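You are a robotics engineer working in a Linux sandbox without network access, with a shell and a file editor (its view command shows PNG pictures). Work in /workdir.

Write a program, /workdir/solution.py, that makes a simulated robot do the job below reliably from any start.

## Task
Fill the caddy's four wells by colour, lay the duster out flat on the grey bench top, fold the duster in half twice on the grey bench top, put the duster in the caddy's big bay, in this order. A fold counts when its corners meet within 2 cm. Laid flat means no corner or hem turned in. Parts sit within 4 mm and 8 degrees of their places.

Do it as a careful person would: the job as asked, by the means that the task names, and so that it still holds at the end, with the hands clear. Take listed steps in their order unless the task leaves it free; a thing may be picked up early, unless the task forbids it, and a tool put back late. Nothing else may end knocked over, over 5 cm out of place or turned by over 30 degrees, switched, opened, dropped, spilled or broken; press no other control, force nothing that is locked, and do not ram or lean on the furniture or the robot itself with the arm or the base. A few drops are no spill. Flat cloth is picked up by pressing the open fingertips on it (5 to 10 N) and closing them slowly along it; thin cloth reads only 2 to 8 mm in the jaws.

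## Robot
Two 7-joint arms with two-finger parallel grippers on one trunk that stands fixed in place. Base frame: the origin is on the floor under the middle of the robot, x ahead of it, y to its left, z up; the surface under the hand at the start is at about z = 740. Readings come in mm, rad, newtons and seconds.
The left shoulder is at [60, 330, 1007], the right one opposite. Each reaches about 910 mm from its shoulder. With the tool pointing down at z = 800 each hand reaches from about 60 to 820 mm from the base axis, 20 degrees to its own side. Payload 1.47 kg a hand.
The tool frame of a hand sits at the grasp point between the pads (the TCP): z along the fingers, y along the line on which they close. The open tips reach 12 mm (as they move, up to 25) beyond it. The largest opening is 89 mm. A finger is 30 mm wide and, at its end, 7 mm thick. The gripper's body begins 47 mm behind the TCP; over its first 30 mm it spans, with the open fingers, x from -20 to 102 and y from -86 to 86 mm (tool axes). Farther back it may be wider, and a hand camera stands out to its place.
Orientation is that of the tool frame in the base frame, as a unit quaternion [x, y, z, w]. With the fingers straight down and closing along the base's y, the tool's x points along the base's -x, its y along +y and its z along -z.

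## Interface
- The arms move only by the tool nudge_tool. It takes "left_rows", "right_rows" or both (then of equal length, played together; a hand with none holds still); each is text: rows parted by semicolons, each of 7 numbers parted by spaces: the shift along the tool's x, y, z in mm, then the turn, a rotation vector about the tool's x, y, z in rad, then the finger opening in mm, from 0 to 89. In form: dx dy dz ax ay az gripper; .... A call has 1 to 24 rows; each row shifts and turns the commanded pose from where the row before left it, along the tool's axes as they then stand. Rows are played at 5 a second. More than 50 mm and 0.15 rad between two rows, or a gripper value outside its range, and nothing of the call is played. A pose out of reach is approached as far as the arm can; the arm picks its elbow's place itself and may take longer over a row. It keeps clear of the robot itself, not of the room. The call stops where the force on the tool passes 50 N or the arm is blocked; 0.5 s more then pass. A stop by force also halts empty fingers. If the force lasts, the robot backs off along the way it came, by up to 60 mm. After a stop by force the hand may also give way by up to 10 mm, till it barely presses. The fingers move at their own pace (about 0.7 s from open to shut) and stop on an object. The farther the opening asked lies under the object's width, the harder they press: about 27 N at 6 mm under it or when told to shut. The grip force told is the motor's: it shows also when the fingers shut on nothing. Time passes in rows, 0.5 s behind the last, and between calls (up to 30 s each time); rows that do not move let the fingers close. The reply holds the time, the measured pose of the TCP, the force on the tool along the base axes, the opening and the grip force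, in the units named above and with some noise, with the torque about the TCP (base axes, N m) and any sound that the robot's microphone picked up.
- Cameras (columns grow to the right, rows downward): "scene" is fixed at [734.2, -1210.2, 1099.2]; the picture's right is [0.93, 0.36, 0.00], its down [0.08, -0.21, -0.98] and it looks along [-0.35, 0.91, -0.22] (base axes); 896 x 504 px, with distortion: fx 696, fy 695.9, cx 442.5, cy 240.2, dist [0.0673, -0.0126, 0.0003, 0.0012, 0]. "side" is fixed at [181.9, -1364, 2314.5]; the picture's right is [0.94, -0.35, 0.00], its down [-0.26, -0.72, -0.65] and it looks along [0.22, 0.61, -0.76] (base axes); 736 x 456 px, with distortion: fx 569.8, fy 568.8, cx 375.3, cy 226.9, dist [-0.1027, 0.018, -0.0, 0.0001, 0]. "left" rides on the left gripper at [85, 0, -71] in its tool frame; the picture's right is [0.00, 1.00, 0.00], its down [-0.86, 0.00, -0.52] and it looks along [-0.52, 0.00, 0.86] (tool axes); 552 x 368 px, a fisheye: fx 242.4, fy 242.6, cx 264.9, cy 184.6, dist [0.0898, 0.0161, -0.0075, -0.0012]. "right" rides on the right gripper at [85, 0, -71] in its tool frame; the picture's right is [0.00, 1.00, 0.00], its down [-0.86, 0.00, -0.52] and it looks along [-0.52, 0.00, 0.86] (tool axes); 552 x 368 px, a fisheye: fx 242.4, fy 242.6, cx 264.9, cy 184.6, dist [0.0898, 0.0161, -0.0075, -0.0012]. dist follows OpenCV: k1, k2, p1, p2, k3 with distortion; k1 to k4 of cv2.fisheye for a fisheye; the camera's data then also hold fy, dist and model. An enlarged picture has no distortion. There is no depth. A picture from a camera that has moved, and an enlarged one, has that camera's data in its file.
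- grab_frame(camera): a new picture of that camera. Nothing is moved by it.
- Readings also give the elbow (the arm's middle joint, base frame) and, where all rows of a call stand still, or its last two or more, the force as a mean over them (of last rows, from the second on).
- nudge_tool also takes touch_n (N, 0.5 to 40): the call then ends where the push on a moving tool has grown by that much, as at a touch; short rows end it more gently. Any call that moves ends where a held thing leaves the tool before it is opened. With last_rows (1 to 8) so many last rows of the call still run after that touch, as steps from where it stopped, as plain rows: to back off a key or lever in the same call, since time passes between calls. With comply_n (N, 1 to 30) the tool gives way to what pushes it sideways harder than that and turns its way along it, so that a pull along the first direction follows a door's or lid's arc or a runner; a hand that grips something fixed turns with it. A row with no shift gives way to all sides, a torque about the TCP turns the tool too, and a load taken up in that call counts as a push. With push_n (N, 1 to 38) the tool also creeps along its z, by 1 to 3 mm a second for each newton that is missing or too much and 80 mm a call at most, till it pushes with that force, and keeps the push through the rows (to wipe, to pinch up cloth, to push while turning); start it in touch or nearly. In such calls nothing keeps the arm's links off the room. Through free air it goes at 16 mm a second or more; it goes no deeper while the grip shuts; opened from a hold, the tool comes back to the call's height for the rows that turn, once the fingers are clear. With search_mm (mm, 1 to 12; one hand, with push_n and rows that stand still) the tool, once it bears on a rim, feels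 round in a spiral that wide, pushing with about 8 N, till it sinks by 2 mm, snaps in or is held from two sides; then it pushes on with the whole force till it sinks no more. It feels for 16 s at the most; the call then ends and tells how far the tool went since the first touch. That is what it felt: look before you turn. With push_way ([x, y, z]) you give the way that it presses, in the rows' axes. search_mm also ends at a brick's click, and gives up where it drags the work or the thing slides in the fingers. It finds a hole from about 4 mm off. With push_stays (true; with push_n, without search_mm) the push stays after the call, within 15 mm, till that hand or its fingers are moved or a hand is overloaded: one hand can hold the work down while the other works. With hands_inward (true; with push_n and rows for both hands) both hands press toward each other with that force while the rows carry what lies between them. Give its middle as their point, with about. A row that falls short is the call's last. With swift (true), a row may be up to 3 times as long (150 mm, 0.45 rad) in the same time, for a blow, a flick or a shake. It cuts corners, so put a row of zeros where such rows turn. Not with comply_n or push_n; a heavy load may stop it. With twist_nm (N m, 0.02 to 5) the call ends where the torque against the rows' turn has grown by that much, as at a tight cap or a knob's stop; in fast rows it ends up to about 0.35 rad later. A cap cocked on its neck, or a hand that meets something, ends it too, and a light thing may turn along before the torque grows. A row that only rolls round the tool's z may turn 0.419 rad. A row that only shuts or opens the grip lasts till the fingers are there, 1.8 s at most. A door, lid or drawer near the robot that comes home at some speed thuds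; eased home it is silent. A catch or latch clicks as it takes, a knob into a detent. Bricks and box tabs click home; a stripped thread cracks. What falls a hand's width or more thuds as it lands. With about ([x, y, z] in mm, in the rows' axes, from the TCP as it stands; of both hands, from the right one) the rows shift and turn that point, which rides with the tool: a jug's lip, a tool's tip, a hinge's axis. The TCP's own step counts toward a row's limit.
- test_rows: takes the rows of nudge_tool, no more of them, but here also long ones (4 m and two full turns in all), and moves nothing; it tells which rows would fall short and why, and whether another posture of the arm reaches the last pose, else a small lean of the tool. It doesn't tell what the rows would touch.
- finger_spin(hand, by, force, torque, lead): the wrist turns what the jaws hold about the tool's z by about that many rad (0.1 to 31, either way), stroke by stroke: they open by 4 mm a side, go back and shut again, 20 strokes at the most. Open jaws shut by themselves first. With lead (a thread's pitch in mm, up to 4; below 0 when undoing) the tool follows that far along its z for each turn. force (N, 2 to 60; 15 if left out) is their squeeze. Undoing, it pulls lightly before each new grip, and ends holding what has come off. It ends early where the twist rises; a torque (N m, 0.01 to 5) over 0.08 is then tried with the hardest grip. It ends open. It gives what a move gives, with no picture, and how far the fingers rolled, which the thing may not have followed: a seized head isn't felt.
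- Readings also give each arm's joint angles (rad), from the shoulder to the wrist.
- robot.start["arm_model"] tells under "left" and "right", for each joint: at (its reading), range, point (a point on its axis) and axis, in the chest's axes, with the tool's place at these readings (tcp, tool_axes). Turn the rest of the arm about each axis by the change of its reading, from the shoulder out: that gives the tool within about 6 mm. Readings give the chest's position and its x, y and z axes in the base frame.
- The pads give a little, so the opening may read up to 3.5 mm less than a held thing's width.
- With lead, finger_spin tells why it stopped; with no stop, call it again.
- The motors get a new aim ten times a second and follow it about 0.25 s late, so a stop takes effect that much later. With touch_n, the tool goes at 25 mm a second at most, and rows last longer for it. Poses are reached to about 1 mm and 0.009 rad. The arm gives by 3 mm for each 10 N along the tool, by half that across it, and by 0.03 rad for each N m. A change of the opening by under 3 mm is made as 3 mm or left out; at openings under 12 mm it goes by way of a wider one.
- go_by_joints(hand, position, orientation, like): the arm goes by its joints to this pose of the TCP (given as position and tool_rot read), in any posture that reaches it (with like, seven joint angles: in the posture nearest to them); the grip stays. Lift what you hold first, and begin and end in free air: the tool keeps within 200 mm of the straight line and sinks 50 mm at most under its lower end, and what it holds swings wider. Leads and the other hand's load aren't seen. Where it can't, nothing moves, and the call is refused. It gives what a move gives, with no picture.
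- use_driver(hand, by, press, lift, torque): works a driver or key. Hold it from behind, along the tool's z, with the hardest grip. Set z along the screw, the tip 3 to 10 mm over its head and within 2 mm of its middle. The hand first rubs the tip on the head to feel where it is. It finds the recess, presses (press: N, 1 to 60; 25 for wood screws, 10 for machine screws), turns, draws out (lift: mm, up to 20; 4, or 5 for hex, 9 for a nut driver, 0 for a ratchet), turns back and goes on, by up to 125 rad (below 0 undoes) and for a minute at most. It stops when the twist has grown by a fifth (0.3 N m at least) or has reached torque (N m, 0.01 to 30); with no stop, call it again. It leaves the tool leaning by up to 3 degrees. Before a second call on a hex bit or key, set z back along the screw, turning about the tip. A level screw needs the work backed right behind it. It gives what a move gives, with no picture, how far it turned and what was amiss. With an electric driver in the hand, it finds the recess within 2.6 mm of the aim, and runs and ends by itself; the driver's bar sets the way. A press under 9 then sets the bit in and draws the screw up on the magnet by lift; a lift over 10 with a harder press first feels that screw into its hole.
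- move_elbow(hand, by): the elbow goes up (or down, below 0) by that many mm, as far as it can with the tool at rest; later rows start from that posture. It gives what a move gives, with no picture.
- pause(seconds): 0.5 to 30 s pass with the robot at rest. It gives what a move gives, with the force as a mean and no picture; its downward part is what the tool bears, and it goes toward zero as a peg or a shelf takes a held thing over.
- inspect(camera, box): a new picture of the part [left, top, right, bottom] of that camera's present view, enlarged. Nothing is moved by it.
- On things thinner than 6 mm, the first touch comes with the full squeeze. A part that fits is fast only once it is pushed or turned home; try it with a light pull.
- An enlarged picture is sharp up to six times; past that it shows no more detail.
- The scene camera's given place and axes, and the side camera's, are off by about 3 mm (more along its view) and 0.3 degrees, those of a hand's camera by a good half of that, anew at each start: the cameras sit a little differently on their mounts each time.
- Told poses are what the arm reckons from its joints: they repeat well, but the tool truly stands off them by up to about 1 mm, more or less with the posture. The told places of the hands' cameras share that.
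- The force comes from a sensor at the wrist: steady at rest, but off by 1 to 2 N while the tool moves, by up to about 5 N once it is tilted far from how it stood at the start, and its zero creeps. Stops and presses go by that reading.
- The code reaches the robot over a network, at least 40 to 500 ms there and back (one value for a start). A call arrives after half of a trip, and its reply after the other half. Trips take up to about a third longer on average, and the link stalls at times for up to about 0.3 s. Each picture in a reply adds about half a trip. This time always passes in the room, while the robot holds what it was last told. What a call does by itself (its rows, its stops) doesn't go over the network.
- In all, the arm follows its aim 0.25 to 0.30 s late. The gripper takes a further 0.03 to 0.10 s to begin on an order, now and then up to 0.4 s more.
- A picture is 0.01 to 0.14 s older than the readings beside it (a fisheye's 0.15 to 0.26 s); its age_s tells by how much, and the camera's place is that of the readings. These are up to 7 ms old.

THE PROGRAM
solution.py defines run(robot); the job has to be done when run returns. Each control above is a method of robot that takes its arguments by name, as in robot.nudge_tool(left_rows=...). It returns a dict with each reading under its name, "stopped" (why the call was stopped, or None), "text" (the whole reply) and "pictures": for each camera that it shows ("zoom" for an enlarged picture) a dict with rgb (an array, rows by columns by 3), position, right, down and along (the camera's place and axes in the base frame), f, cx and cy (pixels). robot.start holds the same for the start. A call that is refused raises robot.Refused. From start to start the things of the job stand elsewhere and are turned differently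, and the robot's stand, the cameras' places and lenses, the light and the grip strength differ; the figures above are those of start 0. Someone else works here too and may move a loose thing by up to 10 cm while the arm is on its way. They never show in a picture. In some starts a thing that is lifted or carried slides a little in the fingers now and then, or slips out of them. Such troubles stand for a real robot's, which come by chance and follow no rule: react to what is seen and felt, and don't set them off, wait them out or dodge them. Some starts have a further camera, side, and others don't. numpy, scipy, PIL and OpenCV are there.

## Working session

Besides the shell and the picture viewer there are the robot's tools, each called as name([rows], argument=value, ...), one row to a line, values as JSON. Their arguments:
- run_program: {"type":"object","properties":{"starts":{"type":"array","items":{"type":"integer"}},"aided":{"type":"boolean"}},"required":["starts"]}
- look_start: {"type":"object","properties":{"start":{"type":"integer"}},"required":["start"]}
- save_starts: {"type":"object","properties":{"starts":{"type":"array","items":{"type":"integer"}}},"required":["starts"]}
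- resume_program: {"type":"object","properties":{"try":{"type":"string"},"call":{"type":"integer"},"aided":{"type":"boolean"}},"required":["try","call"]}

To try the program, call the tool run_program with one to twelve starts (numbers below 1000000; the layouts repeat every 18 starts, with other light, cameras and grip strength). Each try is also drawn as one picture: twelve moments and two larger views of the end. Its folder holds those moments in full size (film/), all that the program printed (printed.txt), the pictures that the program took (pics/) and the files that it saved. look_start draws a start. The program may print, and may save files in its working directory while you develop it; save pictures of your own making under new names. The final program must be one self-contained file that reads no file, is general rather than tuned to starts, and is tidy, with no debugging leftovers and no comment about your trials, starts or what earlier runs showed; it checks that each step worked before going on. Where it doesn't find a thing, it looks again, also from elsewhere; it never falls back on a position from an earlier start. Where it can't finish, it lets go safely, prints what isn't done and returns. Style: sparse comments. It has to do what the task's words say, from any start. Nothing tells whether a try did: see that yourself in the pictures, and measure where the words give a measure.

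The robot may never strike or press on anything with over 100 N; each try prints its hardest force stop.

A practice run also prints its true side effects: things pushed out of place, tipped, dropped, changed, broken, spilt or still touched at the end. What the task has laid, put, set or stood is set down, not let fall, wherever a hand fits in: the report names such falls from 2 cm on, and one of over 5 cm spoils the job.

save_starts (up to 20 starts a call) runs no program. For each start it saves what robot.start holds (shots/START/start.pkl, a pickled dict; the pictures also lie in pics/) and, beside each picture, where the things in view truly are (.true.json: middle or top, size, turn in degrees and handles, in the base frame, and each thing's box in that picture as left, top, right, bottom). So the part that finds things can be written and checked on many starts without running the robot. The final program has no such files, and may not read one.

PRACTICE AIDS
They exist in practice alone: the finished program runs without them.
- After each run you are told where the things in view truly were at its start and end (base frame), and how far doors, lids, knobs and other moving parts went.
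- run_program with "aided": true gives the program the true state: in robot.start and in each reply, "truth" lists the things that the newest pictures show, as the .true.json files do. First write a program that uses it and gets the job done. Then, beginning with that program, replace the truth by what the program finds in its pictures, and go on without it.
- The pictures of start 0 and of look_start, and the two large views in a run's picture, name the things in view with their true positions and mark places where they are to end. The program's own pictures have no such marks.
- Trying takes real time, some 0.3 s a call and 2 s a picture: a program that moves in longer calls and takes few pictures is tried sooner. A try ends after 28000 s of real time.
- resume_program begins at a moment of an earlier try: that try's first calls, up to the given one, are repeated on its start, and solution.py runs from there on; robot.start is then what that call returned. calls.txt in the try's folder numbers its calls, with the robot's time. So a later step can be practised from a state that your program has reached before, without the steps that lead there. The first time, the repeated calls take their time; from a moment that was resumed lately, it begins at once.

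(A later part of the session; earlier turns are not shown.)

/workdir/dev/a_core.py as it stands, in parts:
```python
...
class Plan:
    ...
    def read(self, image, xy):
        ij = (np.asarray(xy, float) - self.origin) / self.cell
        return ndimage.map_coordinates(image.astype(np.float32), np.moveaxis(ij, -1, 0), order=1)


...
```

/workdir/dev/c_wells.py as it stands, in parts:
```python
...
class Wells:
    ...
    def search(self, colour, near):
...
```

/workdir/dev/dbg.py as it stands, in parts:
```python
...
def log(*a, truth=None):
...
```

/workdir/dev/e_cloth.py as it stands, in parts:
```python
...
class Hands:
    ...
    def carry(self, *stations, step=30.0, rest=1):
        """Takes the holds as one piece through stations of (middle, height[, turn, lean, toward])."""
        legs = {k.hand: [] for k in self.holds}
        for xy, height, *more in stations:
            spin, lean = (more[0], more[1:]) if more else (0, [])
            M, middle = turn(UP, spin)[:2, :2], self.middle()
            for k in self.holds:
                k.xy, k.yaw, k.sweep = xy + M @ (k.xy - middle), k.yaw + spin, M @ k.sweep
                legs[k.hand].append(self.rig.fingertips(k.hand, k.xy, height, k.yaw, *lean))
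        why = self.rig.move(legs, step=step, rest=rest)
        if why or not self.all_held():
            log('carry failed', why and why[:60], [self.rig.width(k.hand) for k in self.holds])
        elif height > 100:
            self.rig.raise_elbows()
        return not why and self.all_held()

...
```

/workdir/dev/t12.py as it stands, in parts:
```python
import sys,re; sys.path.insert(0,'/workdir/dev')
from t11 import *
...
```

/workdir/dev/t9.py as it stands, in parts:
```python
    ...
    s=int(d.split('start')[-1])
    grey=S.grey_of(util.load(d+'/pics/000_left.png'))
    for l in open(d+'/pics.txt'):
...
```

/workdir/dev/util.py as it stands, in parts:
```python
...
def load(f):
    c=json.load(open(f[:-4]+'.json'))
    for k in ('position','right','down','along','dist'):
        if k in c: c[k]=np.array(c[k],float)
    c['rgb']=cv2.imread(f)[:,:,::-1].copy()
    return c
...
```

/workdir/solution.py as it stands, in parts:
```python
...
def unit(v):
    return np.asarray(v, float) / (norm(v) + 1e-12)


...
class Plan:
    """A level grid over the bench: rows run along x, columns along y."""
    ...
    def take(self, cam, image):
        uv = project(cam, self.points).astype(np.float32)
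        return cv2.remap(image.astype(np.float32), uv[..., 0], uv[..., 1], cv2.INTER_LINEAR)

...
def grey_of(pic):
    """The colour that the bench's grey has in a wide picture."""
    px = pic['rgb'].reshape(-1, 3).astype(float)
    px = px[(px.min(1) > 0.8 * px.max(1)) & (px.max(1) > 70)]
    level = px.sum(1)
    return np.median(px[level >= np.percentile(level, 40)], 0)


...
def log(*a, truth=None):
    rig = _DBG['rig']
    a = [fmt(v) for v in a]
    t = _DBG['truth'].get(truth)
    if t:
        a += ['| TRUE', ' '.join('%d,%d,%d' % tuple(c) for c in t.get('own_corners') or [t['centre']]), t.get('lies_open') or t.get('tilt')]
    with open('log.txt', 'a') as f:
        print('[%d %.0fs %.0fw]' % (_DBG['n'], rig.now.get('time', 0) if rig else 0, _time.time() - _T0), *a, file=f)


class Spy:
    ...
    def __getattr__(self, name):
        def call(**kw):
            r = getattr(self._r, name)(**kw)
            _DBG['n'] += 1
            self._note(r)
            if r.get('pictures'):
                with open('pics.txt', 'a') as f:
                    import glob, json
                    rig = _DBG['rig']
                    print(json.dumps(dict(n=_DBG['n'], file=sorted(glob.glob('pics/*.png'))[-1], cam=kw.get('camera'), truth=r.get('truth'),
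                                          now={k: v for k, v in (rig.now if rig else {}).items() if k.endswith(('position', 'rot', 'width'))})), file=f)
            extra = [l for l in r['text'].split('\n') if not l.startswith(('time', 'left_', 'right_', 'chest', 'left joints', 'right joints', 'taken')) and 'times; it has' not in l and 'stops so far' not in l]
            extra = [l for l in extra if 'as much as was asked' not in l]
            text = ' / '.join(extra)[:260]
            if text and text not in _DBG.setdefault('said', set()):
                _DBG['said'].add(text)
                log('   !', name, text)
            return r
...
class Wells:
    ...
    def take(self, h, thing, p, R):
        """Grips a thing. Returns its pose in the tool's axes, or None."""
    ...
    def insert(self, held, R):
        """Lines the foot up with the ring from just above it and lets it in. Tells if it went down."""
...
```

View /workdir/v/a.png

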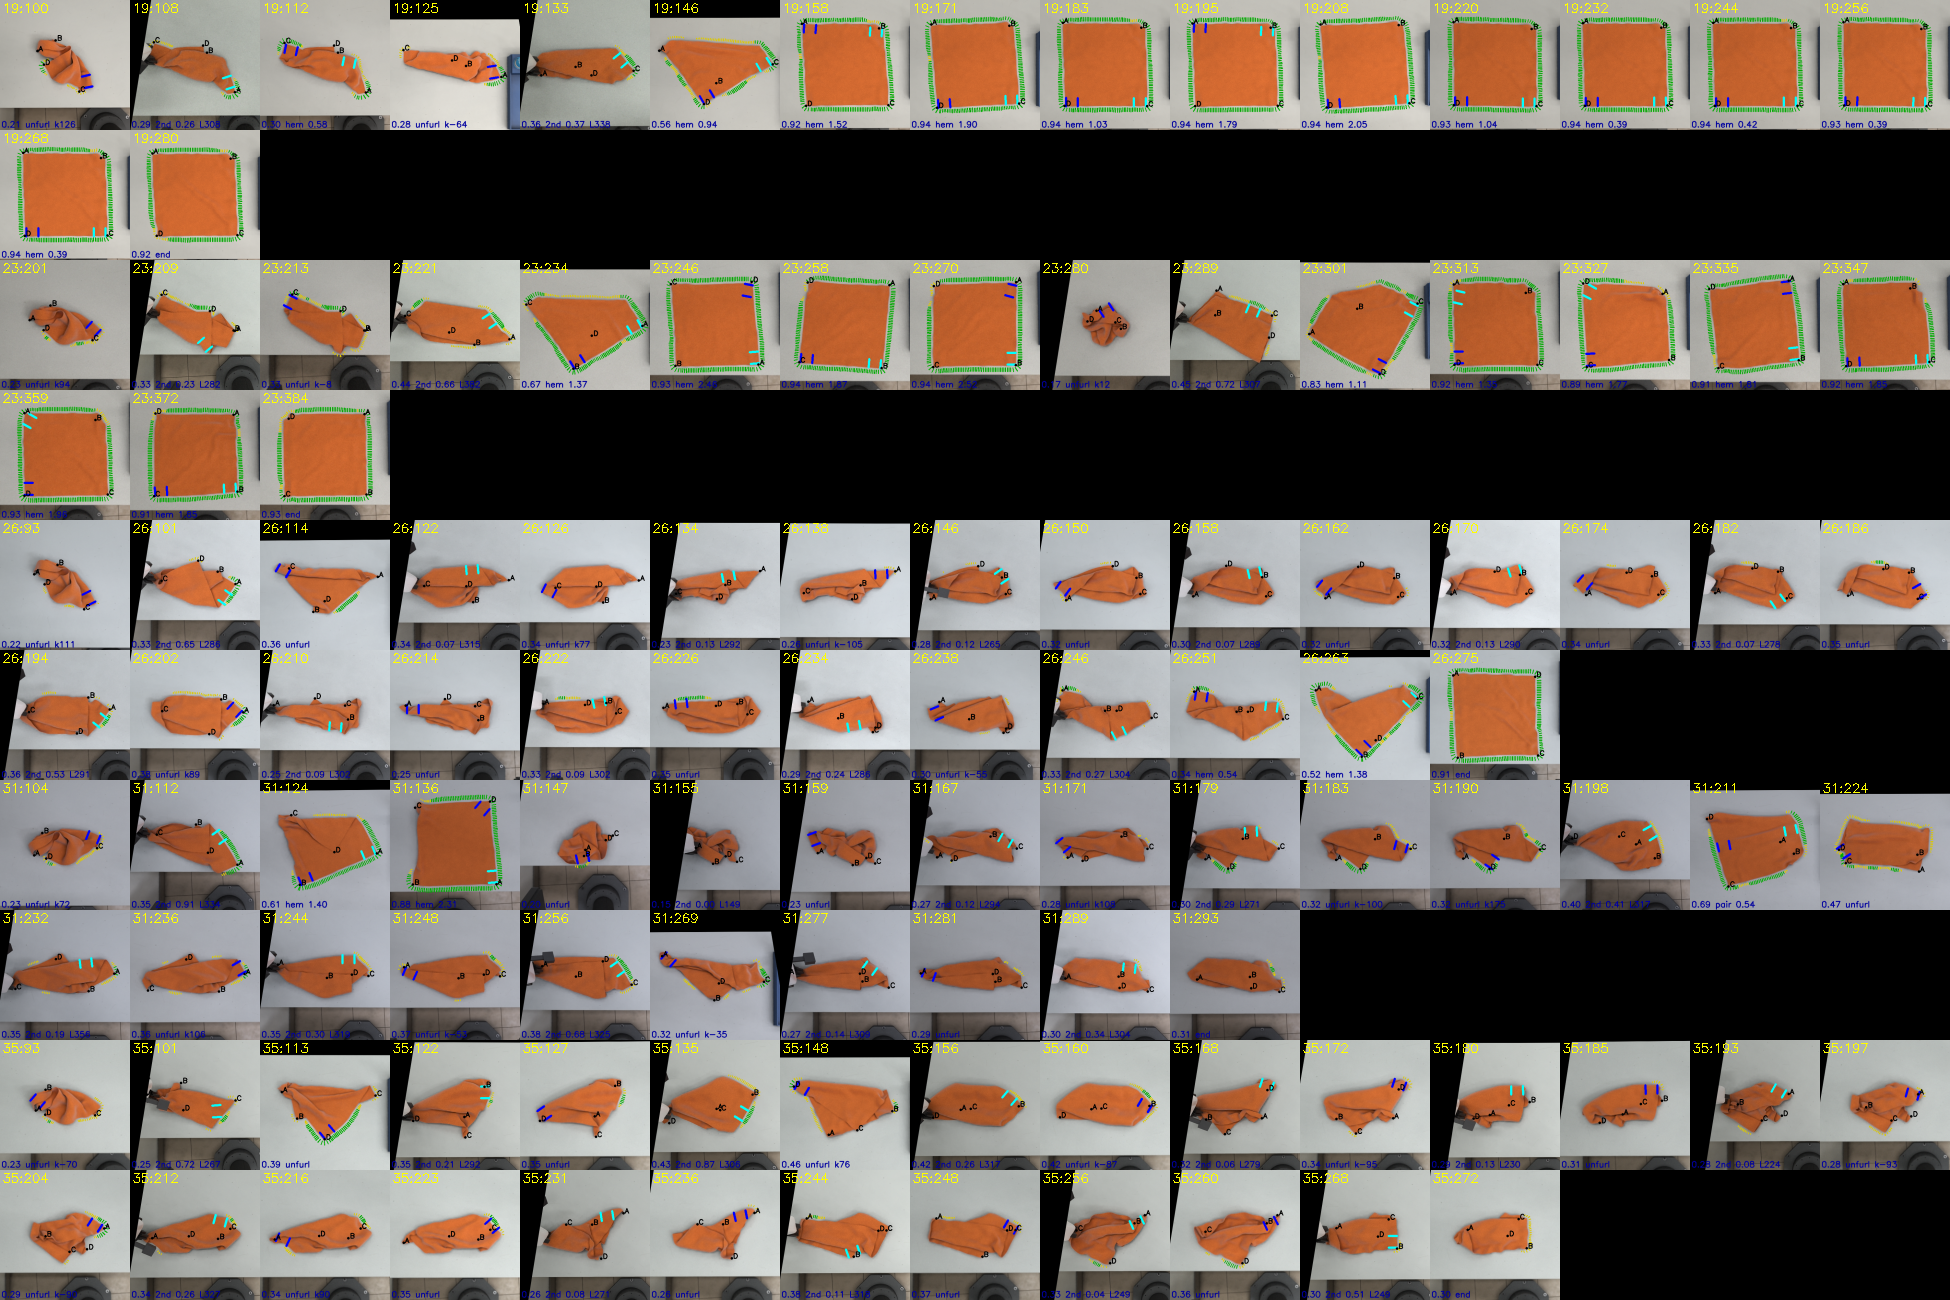

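```bash
cd /workdir; cat /tmp/o.txt | awk '{printf "%s;", $0} END{print ""}' | sed -e 's/flat? //g' -e 's/\. / /g' -e 's/\.\]/]/g' | cut -c1-6500; cat > dev/corn.py <<'EOF'
import sys; sys.path.insert(0,'/workdir'); sys.path.insert(0,'/workdir/dev')
import os,json,cv2,numpy as np,util
os.makedirs('/tmp/t6',exist_ok=True); os.chdir('/tmp/t6')
import solution as S
# corn.py run:start:from:to ...  -> the four corners of each near-flat look
cols=[]
for a in sys.argv[1:]:
    run,s,lo,hi=a.split(':'); d='/workdir/runs/%s_start%s/'%(run,s)
    grey=S.grey_of(util.load(d+'pics/000_left.png'))
    for l in open(d+'pics.txt'):
        j=json.loads(l)
        t=[t for t in j['truth'] or [] if t['name']=='duster']
        if not int(lo)<=j['n']<=int(hi) or j['cam']!='left' or not t or t[0]['lies_open']<0.88: continue
        pic=util.load(d+j['file']); col=[]
        if pic.get('model')=='fisheye': continue
        C=np.array(t[0]['own_corners']); m=C[:,:2].mean(0)
        for i,c in enumerate(C):
            plan=S.Plan(c[:2]+12*S.unit(m-c[:2]),42,0.6,1)
            im=np.dstack([plan.take(pic,pic['rgb'][...,k]) for k in (2,1,0)]).astype(np.uint8)[::-1,::-1].copy()
            ij=(c[:2]-plan.origin)/plan.cell
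            cv2.circle(im,(int(plan.shape[1]-1-ij[1]),int(plan.shape[0]-1-ij[0])),2,(0,0,0),-1)
            cv2.putText(im,'%s %d z%d'%('ABCD'[i],j['n'],c[2]-740),(2,12),0,0.42,(255,0,0),1); col.append(im)
        cols.append(np.vstack(col))
while len(cols)>13 and len(cols)%13: cols.append(cols[0]*0)
cv2.imwrite('/workdir/v/a.png',np.vstack([np.hstack(cols[k:k+13]) for k in range(0,len(cols),13)]))
EOF
python3 dev/corn.py 019:19:0:300 019:23:0:400
```

```text
19#158 0.92 [283 286 290 286] [13 3 0 4] 101.2 ;19#171 0.94 [291 290 290 286] [12 3 2 3] 20.2 ;19#183 0.94 [289 292 290 288] [13 4 1 3] 22.5 ;19#195 0.94 [289 290 290 288] [14 3 2 2] 0.00 ;19#208 0.94 [290 289 291 287] [12 1 3 3] 9.00 ;19#220 0.93 [289 289 289 287] [14 2 1 4] 15.8 ;19#232 0.94 [289 287 290 290] [15 3 1 3] 22.5 ;19#244 0.94 [289 289 290 289] [14 2 0 4] 4.50 ;19#256 0.93 [288 289 289 288] [15 4 1 4] 24.8 ;19#268 0.94 [289 291 290 288] [15 3 2 2] 27.0 ;20#141 0.92 [289 289 293 275] [6 2 7 4] 783.0 ;20#154 0.95 [292 294 290 290] [1 3 6 4] 40.5 ;20#154 >> FLAT;20#168 size 149.8 300.0 0.97 [[299 149 291 143];20#179 size 129.3 179.4 0.82 [[184 119 157 116];20#213 0.93 [288 297 291 280] [ 1 8 6 13] 713.2 ;20#226 0.95 [291 291 296 285] [6 3 5 7] 0.00 ;20#239 0.95 [291 291 295 288] [5 2 5 5] 4.50 ;20#239 >> FLAT;20#252 size 148.2 299.2 0.99 [[298 145 295 146];20#263 size 131.3 178.3 0.87 [[170 133 169 115];20#340 0.93 [282 290 288 288] [6 3 4 1] 585.0 ;20#353 0.96 [290 294 291 292] [2 0 3 2] 220.5 ;20#353 >> FLAT;20#367 size 148.5 296.8 0.99 [[296 145 292 148];20#378 size 155.0 213.8 0.69 [[241 129 127 160];23#246 0.93 [283 288 291 287] [1 1 2 3] 0.00 ;23#258 0.94 [289 287 293 288] [2 8 4 2] 146.2 ;23#270 0.94 [290 285 293 292] [4 9 3 2] 126.0 ;23#313 0.92 [281 291 293 284] [21 6 4 4] 11.2 ;23#347 0.92 [277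 289 298 288] [18 4 3 8] 848.2 ;23#359 0.93 [287 293 292 286] [20 8 3 2] 117.0 ;24#253 0.96 [292 289 294 295] [5 4 1 2] 9.00 ;24#253 >> FLAT;24#265 size 148.1 297.7 0.99 [[298 146 292 145];24#276 size 166.9 185.9 0.72 [[144 170 175 143];24#310 0.94 [297 296 285 287] [ 7 2 4 15] 396.0 ;24#322 0.96 [293 294 295 290] [ 2 4 5 10] 123.8 ;24#334 0.95 [285 289 298 296] [ 4 4 6 11] 126.0 ;24#346 0.95 [288 287 296 295] [ 6 1 5 12] 99.0 ;24#358 0.96 [294 297 293 292] [ 3 4 5 10] 60.8 ;24#370 0.96 [294 294 295 290] [ 4 2 5 10] 51.8 ;24#382 0.95 [290 293 296 290] [ 5 10 6 10] 231.8 ;24#394 0.96 [294 295 293 293] [4 6 3 2] 216.0 ;24#394 >> FLAT;24#406 size 149.7 301.4 0.98 [[299 147 296 146];24#417 size 125.1 212.5 0.75 [[109 127 225 165];24#509 0.94 [291 280 291 293] [5 2 2 5] 126.0 ;24#533 0.95 [292 296 292 286] [4 7 5 8] 13.5 ;24#545 0.96 [295 296 292 289] [ 4 10 2 9] 20.2 ;24#567 0.95 [294 289 295 291] [ 4 2 10 6] 114.8 ;24#579 0.96 [293 293 293 295] [10 3 8 6] 159.8 ;25#175 0.93 [288 291 289 284] [1 5 2 3] 60.8 ;25#175 >> FLAT;25#187 size 149.2 300.1 0.97 [[301 146 291 142];25#198 size 156.3 157.5 0.94 [[152 140 157 159];25#212 size 145.7 157.4 0.92 [[160 150 139 134];25#212 in bay 11.9 [-10.3 -4.7];32#187 0.95 [292 288 290 293] [3 1 1 4] 58.5 ;32#187 >> FLAT;32#201 size 148.1 297.1 0.99 [[294 146 293 145];32#212 size 158.5 216.5 0.69 [[163 226 121 164];32#274 0.93 [286 290 292 287] [2 3 1 3] 6.75 ;32#274 >> FLAT;32#286 size 148.5 296.1 0.98 [[294 146 293 145];32#298 size 152.4 161.2 0.93 [[163 144 145 153];32#313 size 147.2 164.9 0.84 [[163 146 146 117];32#372 0.93 [287 293 294 290] [36 3 5 5] 13.5 ;32#495 0.92 [289 287 287 286] [2 6 0 2] 139.5 ;32#495 >> FLAT;32#508 size 149.4 297.7 0.93 [[298 145 291 131];32#514 size 148.5 298.5 0.94 [[299 145 290 131];32#520 size 150.0 298.5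 0.93 [[299 145 290 132];32#526 size 149.3 298.4 0.94 [[299 145 290 132];34#210 0.93 [289 290 289 290] [21 3 5 6] 315.0 ;34#224 0.93 [284 293 294 281] [2 5 6 7] 756.0 ;34#238 0.93 [286 291 294 281] [8 5 6 7] 366.8 ;34#265 0.94 [288 290 292 289] [ 6 13 3 4] 110.2 ;34#308 0.93 [283 291 295 290] [ 1 19 7 5] 301.5 ;34#322 0.94 [290 286 293 290] [4 6 5 5] 11.2 ;34#322 >> FLAT;34#335 size 148.5 302.5 0.97 [[302 148 296 144];34#346 size 161.7 223.6 0.66 [[179 202 134 176];34#472 0.93 [289 291 287 285] [ 3 13 4 2] 240.8 ;34#486 0.94 [289 287 291 290] [4 1 5 5] 0.00 ;34#486 >> FLAT;34#499 size 147.0 298.8 0.98 [[297 147 292 143];34#510 size 128.3 219.0 0.75 [[223 146 205 68];34#628 0.93 [291 285 287 290] [ 5 8 11 1] 40.5 ;34#643 0.92 [286 288 289 285] [5 9 9 3] 922.5 ;34#687 0.92 [287 280 287 292] [4 4 5 8] 184.5 ;
```

View /workdir/v/a.png

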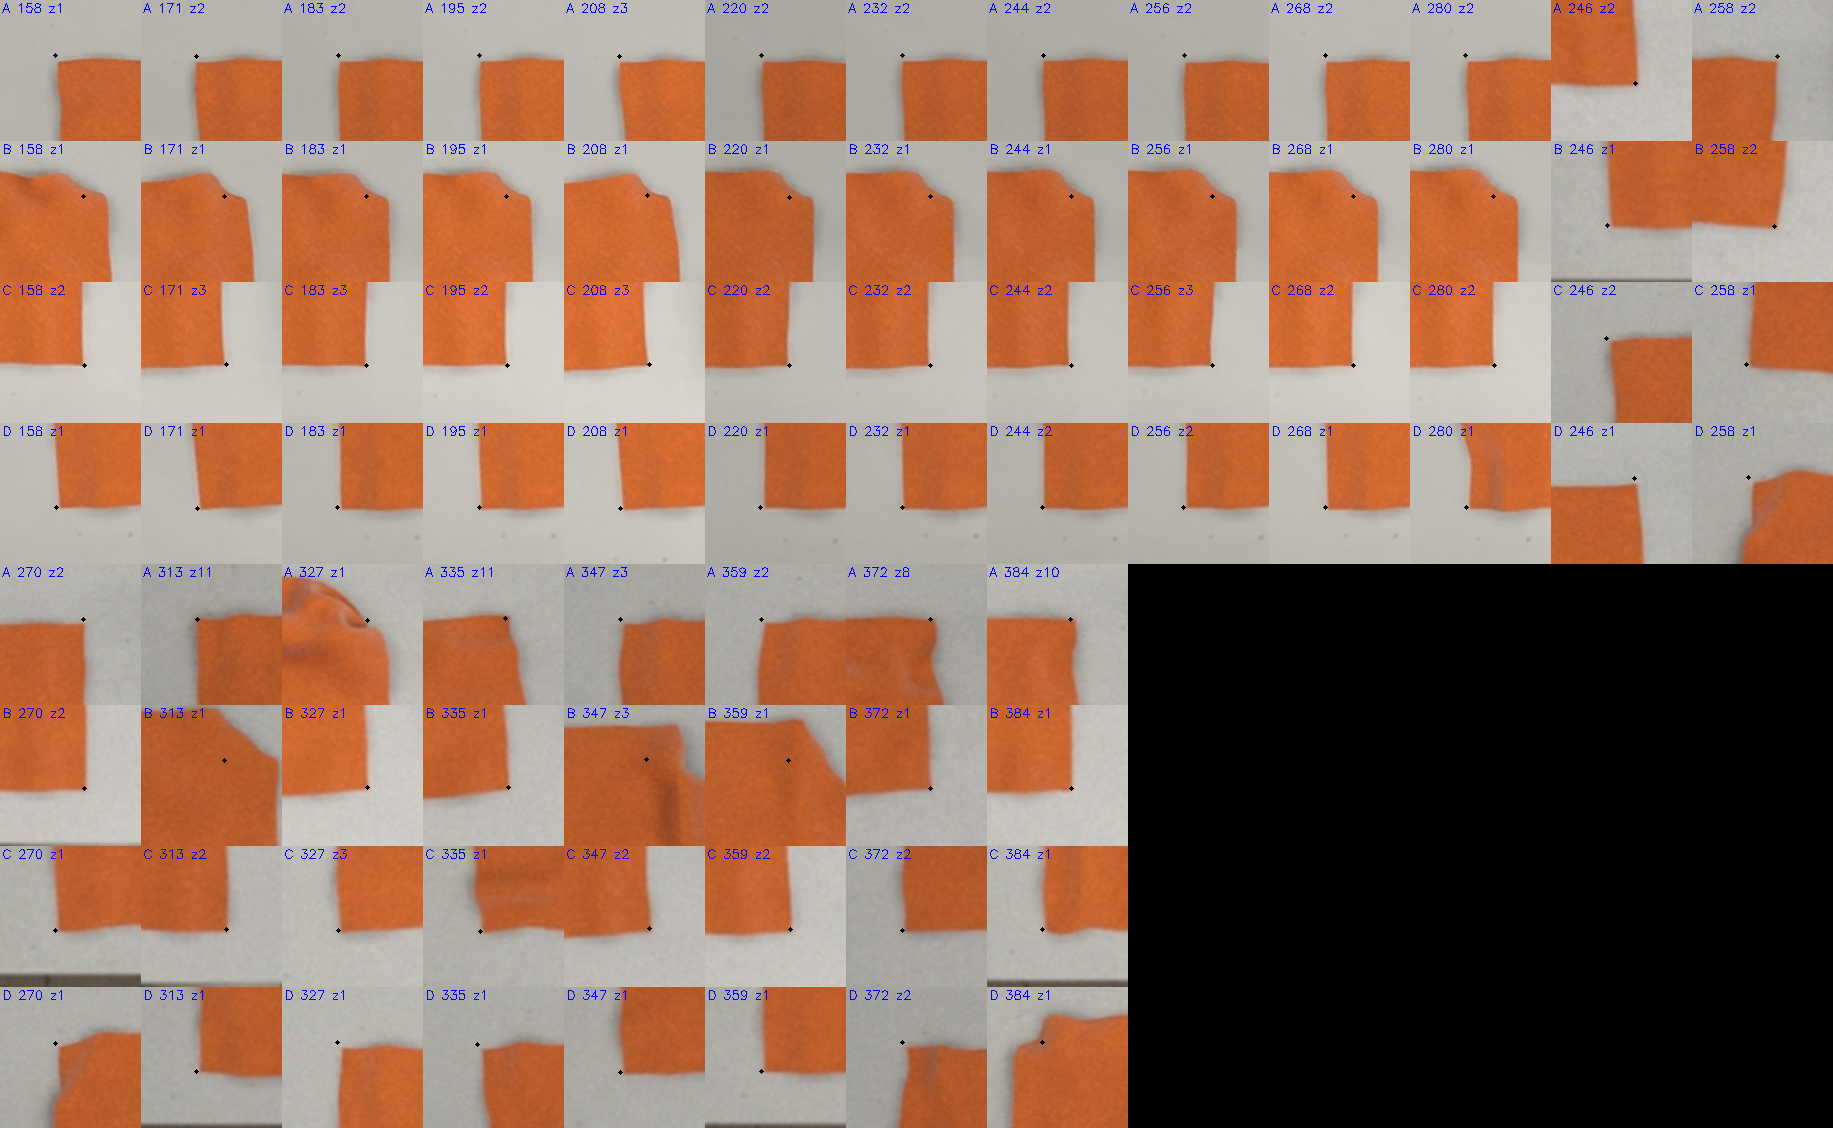

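```bash
cd /workdir; python3 - <<'EOF'
import glob,cv2,numpy as np,os,re
cells=[]
for s in (20,24,25,32,34):
    fs=sorted(glob.glob('runs/019_start%d/v*.png'%s),key=lambda f:int(os.path.basename(f)[1:].split('_')[0]))
    idx=[i for i,f in enumerate(fs) if 'hang' in f]
    for i in idx:
        if i+3<len(fs) and 'hang' in fs[i+2]:
            row=[]
            for f in fs[i:i+4]:
                a=cv2.imread(f); k=230/max(a.shape[:2]); a=cv2.resize(a,None,fx=k,fy=k,interpolation=cv2.INTER_AREA); c=np.zeros((230,230,3),np.uint8); c[:a.shape[0],:a.shape[1]]=a[:230,:230]
                cv2.putText(c,'%d:%s'%(s,os.path.basename(f).split('_')[1][:3]),(2,14),0,0.5,(0,255,255),1); row.append(c)
            cells.append(np.hstack(row))
if len(cells)%2: cells.append(cells[0]*0)
cv2.imwrite('v/a.png',np.vstack([np.hstack(cells[k:k+2]) for k in range(0,len(cells),2)]))
EOF
for s in 20 24 25 32 34; do grep -B6 -h "hang" runs/019_start$s/log.txt | grep -E "pinched|astray" | cut -d' ' -f1,4- | tr '\n' ' '; echo; done; grep -h astray runs/019_start32/log.txt | tail -4
```

```text
[158 astray 0.00 0 10577 [159 pinched (2.40 2.80) [171 astray 0.00 0 16948 [172 pinched (10.0) [243 astray 0.00 0 10729 [244 pinched (2.40 2.40) [255 astray 0.00 0 16809 [256 pinched (9.20) [357 astray 0.00 0 10621 [358 pinched (2.80 2.80) [370 astray 0.00 0 16940 [371 pinched (10.0) 
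[257 astray 0.00 0 9805 [258 pinched (2.90 2.90) [268 astray 0.00 0 16149 [269 pinched (9.30) [398 astray 0.00 0 9892 [399 pinched (2.90 2.90) [409 astray 310.5 138 17132 [410 pinched (10.9) 
[179 astray 0.00 0 10328 [180 pinched (2.80 2.80) [190 astray 0.00 0 16448 [191 pinched (4.50) 
[191 astray 0.00 0 10479 [192 pinched (2.80 2.80) [204 astray 0.00 0 16805 [205 pinched (10.1) [278 astray 0.00 0 9872 [279 pinched (2.40 2.80) [289 astray 0.00 0 16728 [290 pinched (4.50) [499 astray 0.00 0 9718 [500 pinched (2.80 2.80) 
[326 astray 0.00 0 9838 [327 pinched (2.30 3.00) [338 astray 60.8 27 16587 [339 pinched (10.3) [490 astray 0.00 0 16528 [491 pinched (2.30 2.70) [502 astray 0.00 0 16239 [503 pinched (10.6) 
[499 1440s 4427w] astray 0.00 0 9718
[511 1476s 4554w] astray 1480.5 658 17057
[517 1486s 4580w] astray 1521.0 676 17138
[523 1497s 4604w] astray 1487.2 661 17137
```

View /workdir/v/a.png

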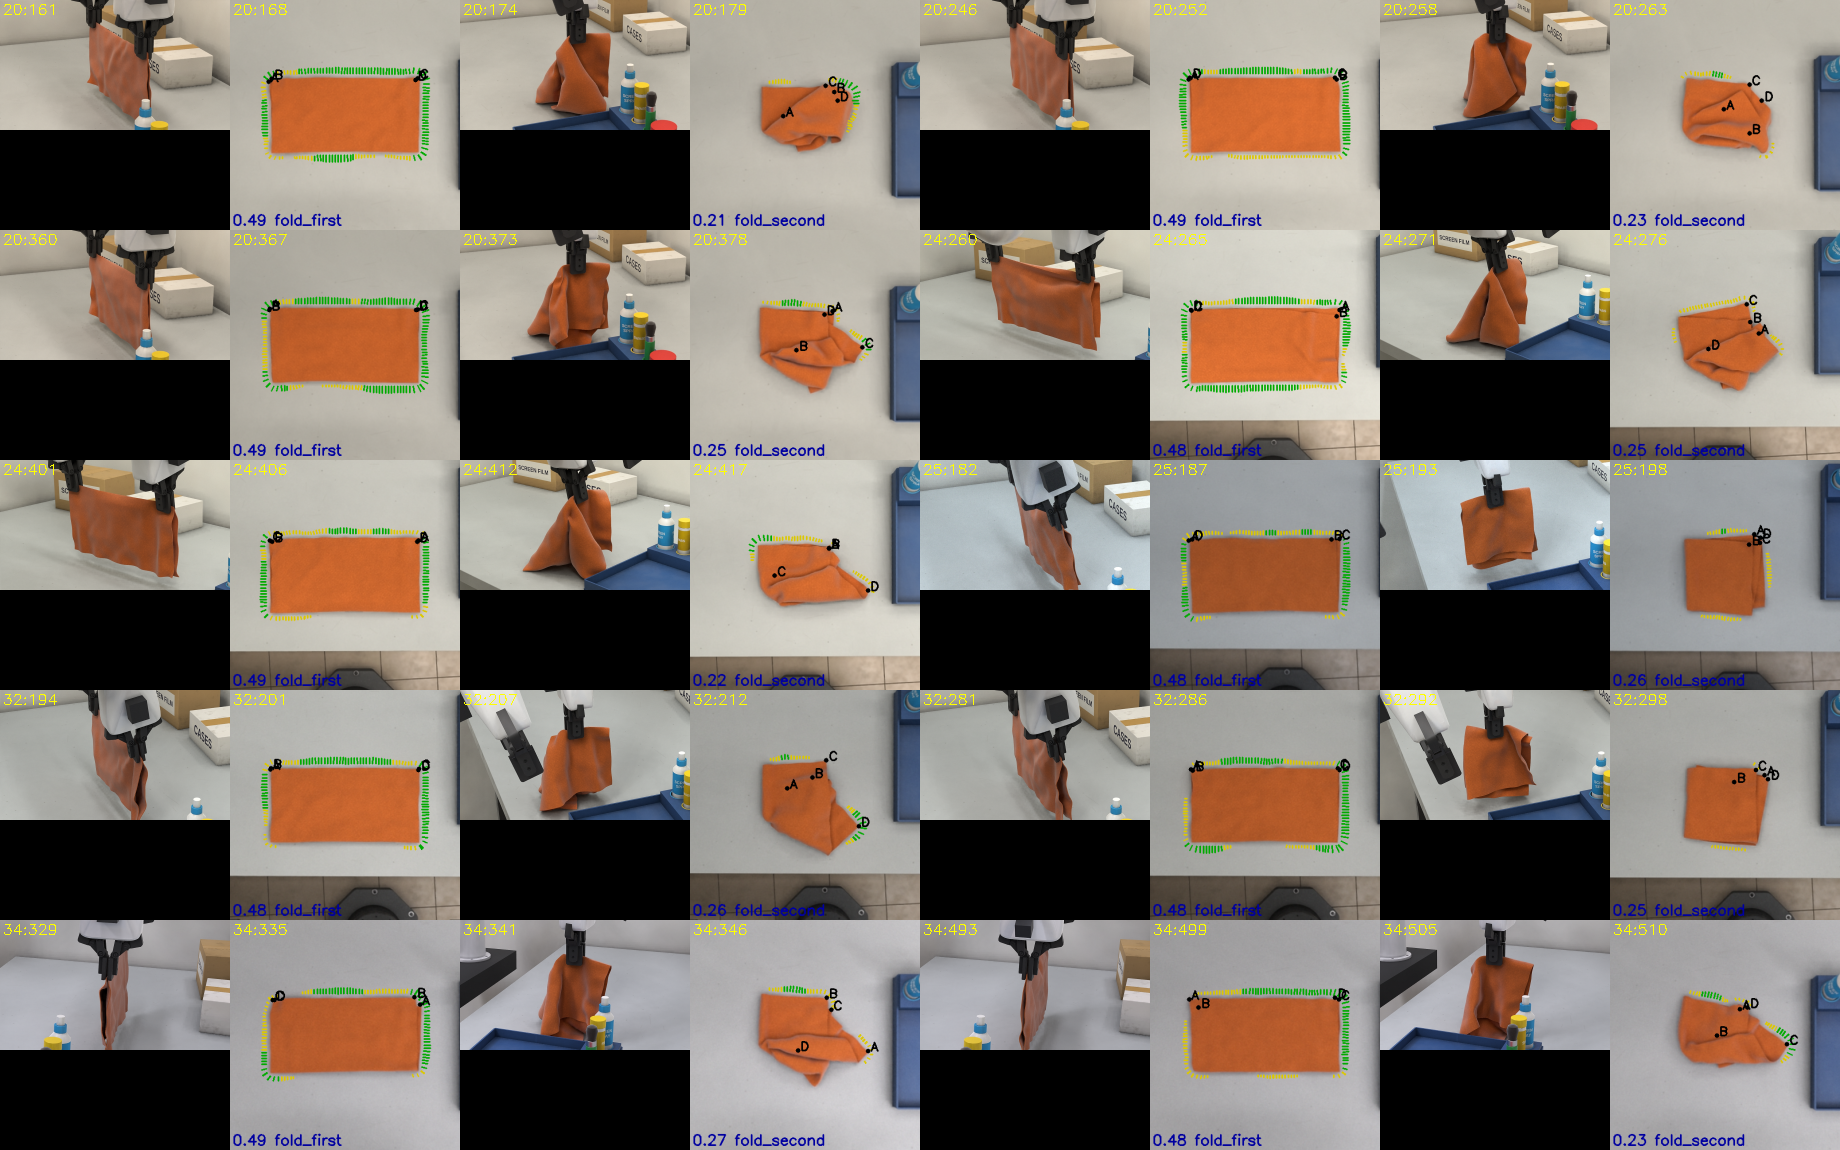

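```bash
cd /workdir; cat > dev/rows.py <<'EOF'
import sys,glob,cv2,numpy as np,os,re
# rows.py cell maxcols pattern-exclude run dirs...   (jaw readings of the pinch that followed are written in)
cell,cols,ex=int(sys.argv[1]),int(sys.argv[2]),sys.argv[3]
rows=[]
for r in sys.argv[4:]:
    L=open(r+'/log.txt').read().split('\n'); info={}; cur=None
    for l in L:
        if '] >> ' in l: cur=int(l.split()[0][1:]); info[cur]=[l.split('>> ')[1],'']
        elif cur and '] pinched' in l: info[cur][1]+=' '.join('%.1f'%float(v) for v in re.search(r'\((.*)\)',l)[1].split())+' '
        elif cur and 'carry failed' in l: info[cur][1]+='X'
    fs=sorted(glob.glob(r+'/v*.png'),key=lambda f:int(os.path.basename(f)[1:].split('_')[0]))
    num=lambda f:int(re.split('[_.]',os.path.basename(f))[1])
    fs=[f for f in fs if not re.search(ex,os.path.basename(f)+' '+info.get(num(f),[''])[0])]
    for k in range(0,len(fs),cols):
        c=np.zeros((cell,cols*cell,3),np.uint8)
        for j,f in enumerate(fs[k:k+cols]):
            a=cv2.imread(f); s=cell/max(a.shape[:2]); a=cv2.resize(a,None,fx=s,fy=s,interpolation=cv2.INTER_AREA)[:cell,:cell]
            cv2.putText(a,r.split('start')[-1]+':%d'%num(f),(2,12),0,0.42,(0,255,255),1)
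            cv2.putText(a,info.get(num(f),['',''])[1],(cell-66,12),0,0.42,(0,0,255),1)
            c[:a.shape[0],j*cell:j*cell+a.shape[1]]=a
        rows.append(c)
cv2.imwrite('/workdir/v/a.png',np.vstack(rows))
EOF
python3 dev/rows.py 125 16 'hang|fold_|stow|FLAT|hem [12]' runs/019_start{20,24,25,32,34,26,35}; for r in runs/01[0-5]_start*; do grep -B8 -h "after fold_second" $r/log.txt | grep -E "pinched|after fold_s" | cut -d' ' -f4-14 | tr '\n' ' '; done; for s in 23 31; do grep -E "carry failed|  ! " runs/019_start$s/log.txt | cut -c1-220 | tail -4; done; grep -E "  ! " runs/019_start24/log.txt | grep -i force | cut -c1-250
```

```text
pinched (2.20 2.20) pinched (4.40) after fold_second 0.25 (150.9 152.8) (5 8 16 19 19 23) pinched (2.90 2.90) pinched (2.00) after fold_second 0.27 (155.4 210.9) (24 82 84 97 103 126) pinched (2.70 2.40) pinched (3.10) after fold_second 0.25 (152.4 153.0) (7 10 11 16 20 24) pinched (3.30 2.20) pinched (2.20) after fold_second 0.28 (155.4 220.5) (11 55 57 135 138 145) pinched (3.90 2.50) pinched (3.90) after fold_second 0.25 (147.3 160.1) (9 11 20 30 31 33) [129 189s 339w]    ! nudge_tool stopped in row 9 (right hand): the held thing left the tool; the commanded pose is now the measured one
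[275 527s 1318w]    ! nudge_tool stopped in row 22 (right hand): the held thing left the tool; the commanded pose is now the measured one
[275 532s 1318w] carry failed stopped in row 22 (right hand): the held thing left the tool (0.00 2.00)
[276 537s 1341w] carry failed None (0.00 2.00)
[141 280s 815w]    ! nudge_tool stopped in row 3 (left hand): the held thing left the tool; the commanded pose is now the measured one
[141 282s 815w] carry failed stopped in row 3 (left hand): the held thing left the tool;  (2.80 0.00)
[143 290s 852w] carry failed None (2.80 0.00)
[221 398s 1096w]    ! nudge_tool stopped in row 6 (left hand): the force on the tool passed its limit at 55 N (the readings are from after the stop) (hand on the other arm); the commanded pose is now the measured one
[223 399s 1099w]    ! nudge_tool stopped in row 4 (right hand): the force on the tool passed its limit at 50 N (the readings are from after the stop); the commanded pose is now the measured one
```

View /workdir/v/a.png

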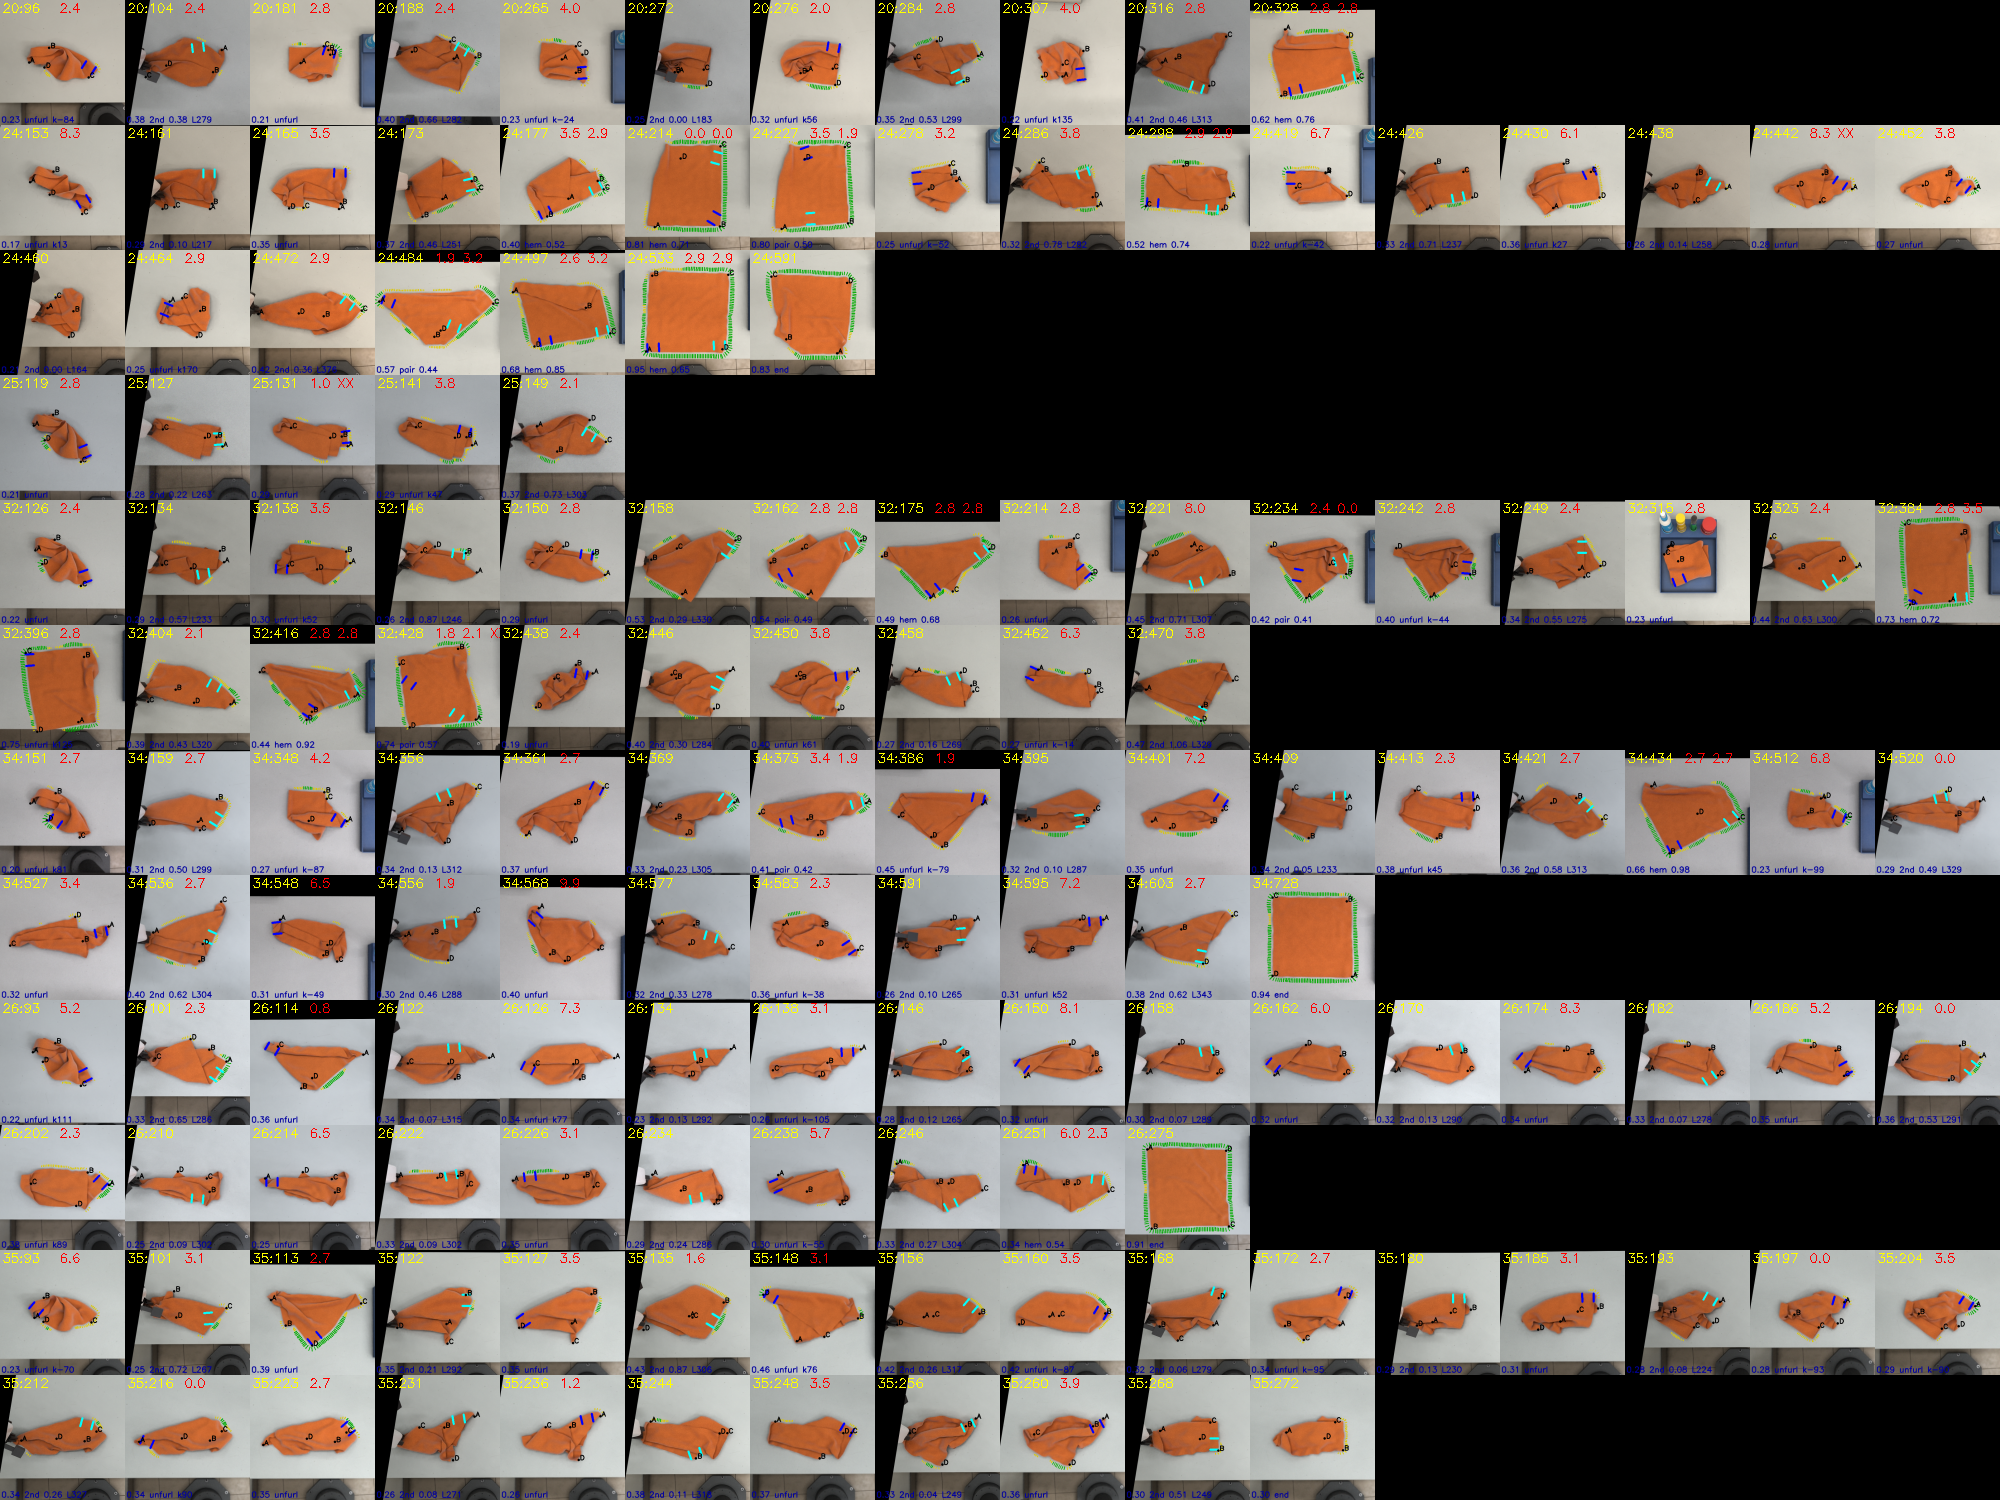

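```bash
cd /workdir; ls runs/*/v*hang*.png | grep -v 019_ | awk -F/ '{print $2}' | uniq -c | tr '\n' ' '; echo; sed -n '/^\[21[0-9] /,/^\[225 /p' runs/019_start24/log.txt | cut -c1-230; grep -E '^2(1[5-9]|2[0-4])\b' runs/019_start24/calls.txt | cut -c1-140; python3 - <<'EOF'
import glob,cv2,numpy as np,os
fs=sorted(glob.glob('runs/01[34]_start*/v*hang*.png'))
print(len(fs))
fs=fs[::max(1,len(fs)//30)][:30]
cells=[]
for f in fs:
    a=cv2.imread(f); h,w=a.shape[:2]; a=a[:,max(0,(w-h)//2):max(0,(w-h)//2)+h]; a=cv2.resize(a,(190,190),interpolation=cv2.INTER_AREA); cv2.putText(a,f.split('/')[1][1:3]+f.split('start')[1][:-9],(2,12),0,0.42,(0,255,255),1); cells.append(a)
while len(cells)%10: cells.append(cells[0]*0)
cv2.imwrite('v/a.png',np.vstack([np.hstack(cells[k:k+10]) for k in range(0,len(cells),10)]))
EOF
```

```text
      4 008_start11       2 008_start12       2 008_start13       1 008_start3       4 008_start9       2 010_start9       2 011_start9       2 012_start9      14 013_start0       8 013_start10       9 013_start11      12 013_start12      13 013_start13       4 013_start15       3 013_start3       9 013_start9 
[214 381s 1050w] flat? 0.81 [217. 296. 278. 296.] [ 5. 12.  9.  5.] 387.0 | TRUE 523,181,741 525,-59,741 820,-62,741 776,85,741 0.82
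[214 381s 1051w] >> hem 0.71
[216 388s 1062w] touch left [555.6 -37.6] 58.6 0 0.30
[217 390s 1069w] touch right [777.6 -47.4] 73.6 27 0.28
[218 393s 1080w] pinched (0.00 0.00)
[220 395s 1093w]    ! nudge_tool left hand out of reach, approached as far as the arm can: row 4 (row 4: the arm would meet the other arm; short by 12.0 mm and 0.0 rad)
[221 398s 1096w]    ! nudge_tool stopped in row 6 (left hand): the force on the tool passed its limit at 55 N (the readings are from after the stop) (hand on the other arm); the commanded pose is now the measured one
[221 399s 1096w] straighten right (222.9 -422.8 1238.2) [ 173.9 -298.1 1280.3] (-0.79 0.62 1.31 1.79 -0.75 0.97 0.06)
[223 399s 1099w]    ! nudge_tool stopped in row 4 (right hand): the force on the tool passed its limit at 50 N (the readings are from after the stop); the commanded pose is now the measured one
[223 401s 1099w] straighten right (154.0 -424.9 1273.1) [ 117.2 -316.  1298.9] (-1.19 0.44 1.59 1.99 -0.62 0.93 0.15)
[225 403s 1104w] straighten right (-66.1 -530.2 1188.1) [ -84.3 -292.  1264.7] (-2.28 1.05 2.45 2.40 -0.71 1.37 0.41)
215 385.8 s nudge_tool
216 388.0 s nudge_tool
217 390.2 s nudge_tool
218 393.2 s nudge_tool
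219 394.8 s nudge_tool
220 397.6 s nudge_tool
221 399.4 s nudge_tool
222 399.6 s inspect
223 400.9 s nudge_tool
224 401.1 s inspect
72
```

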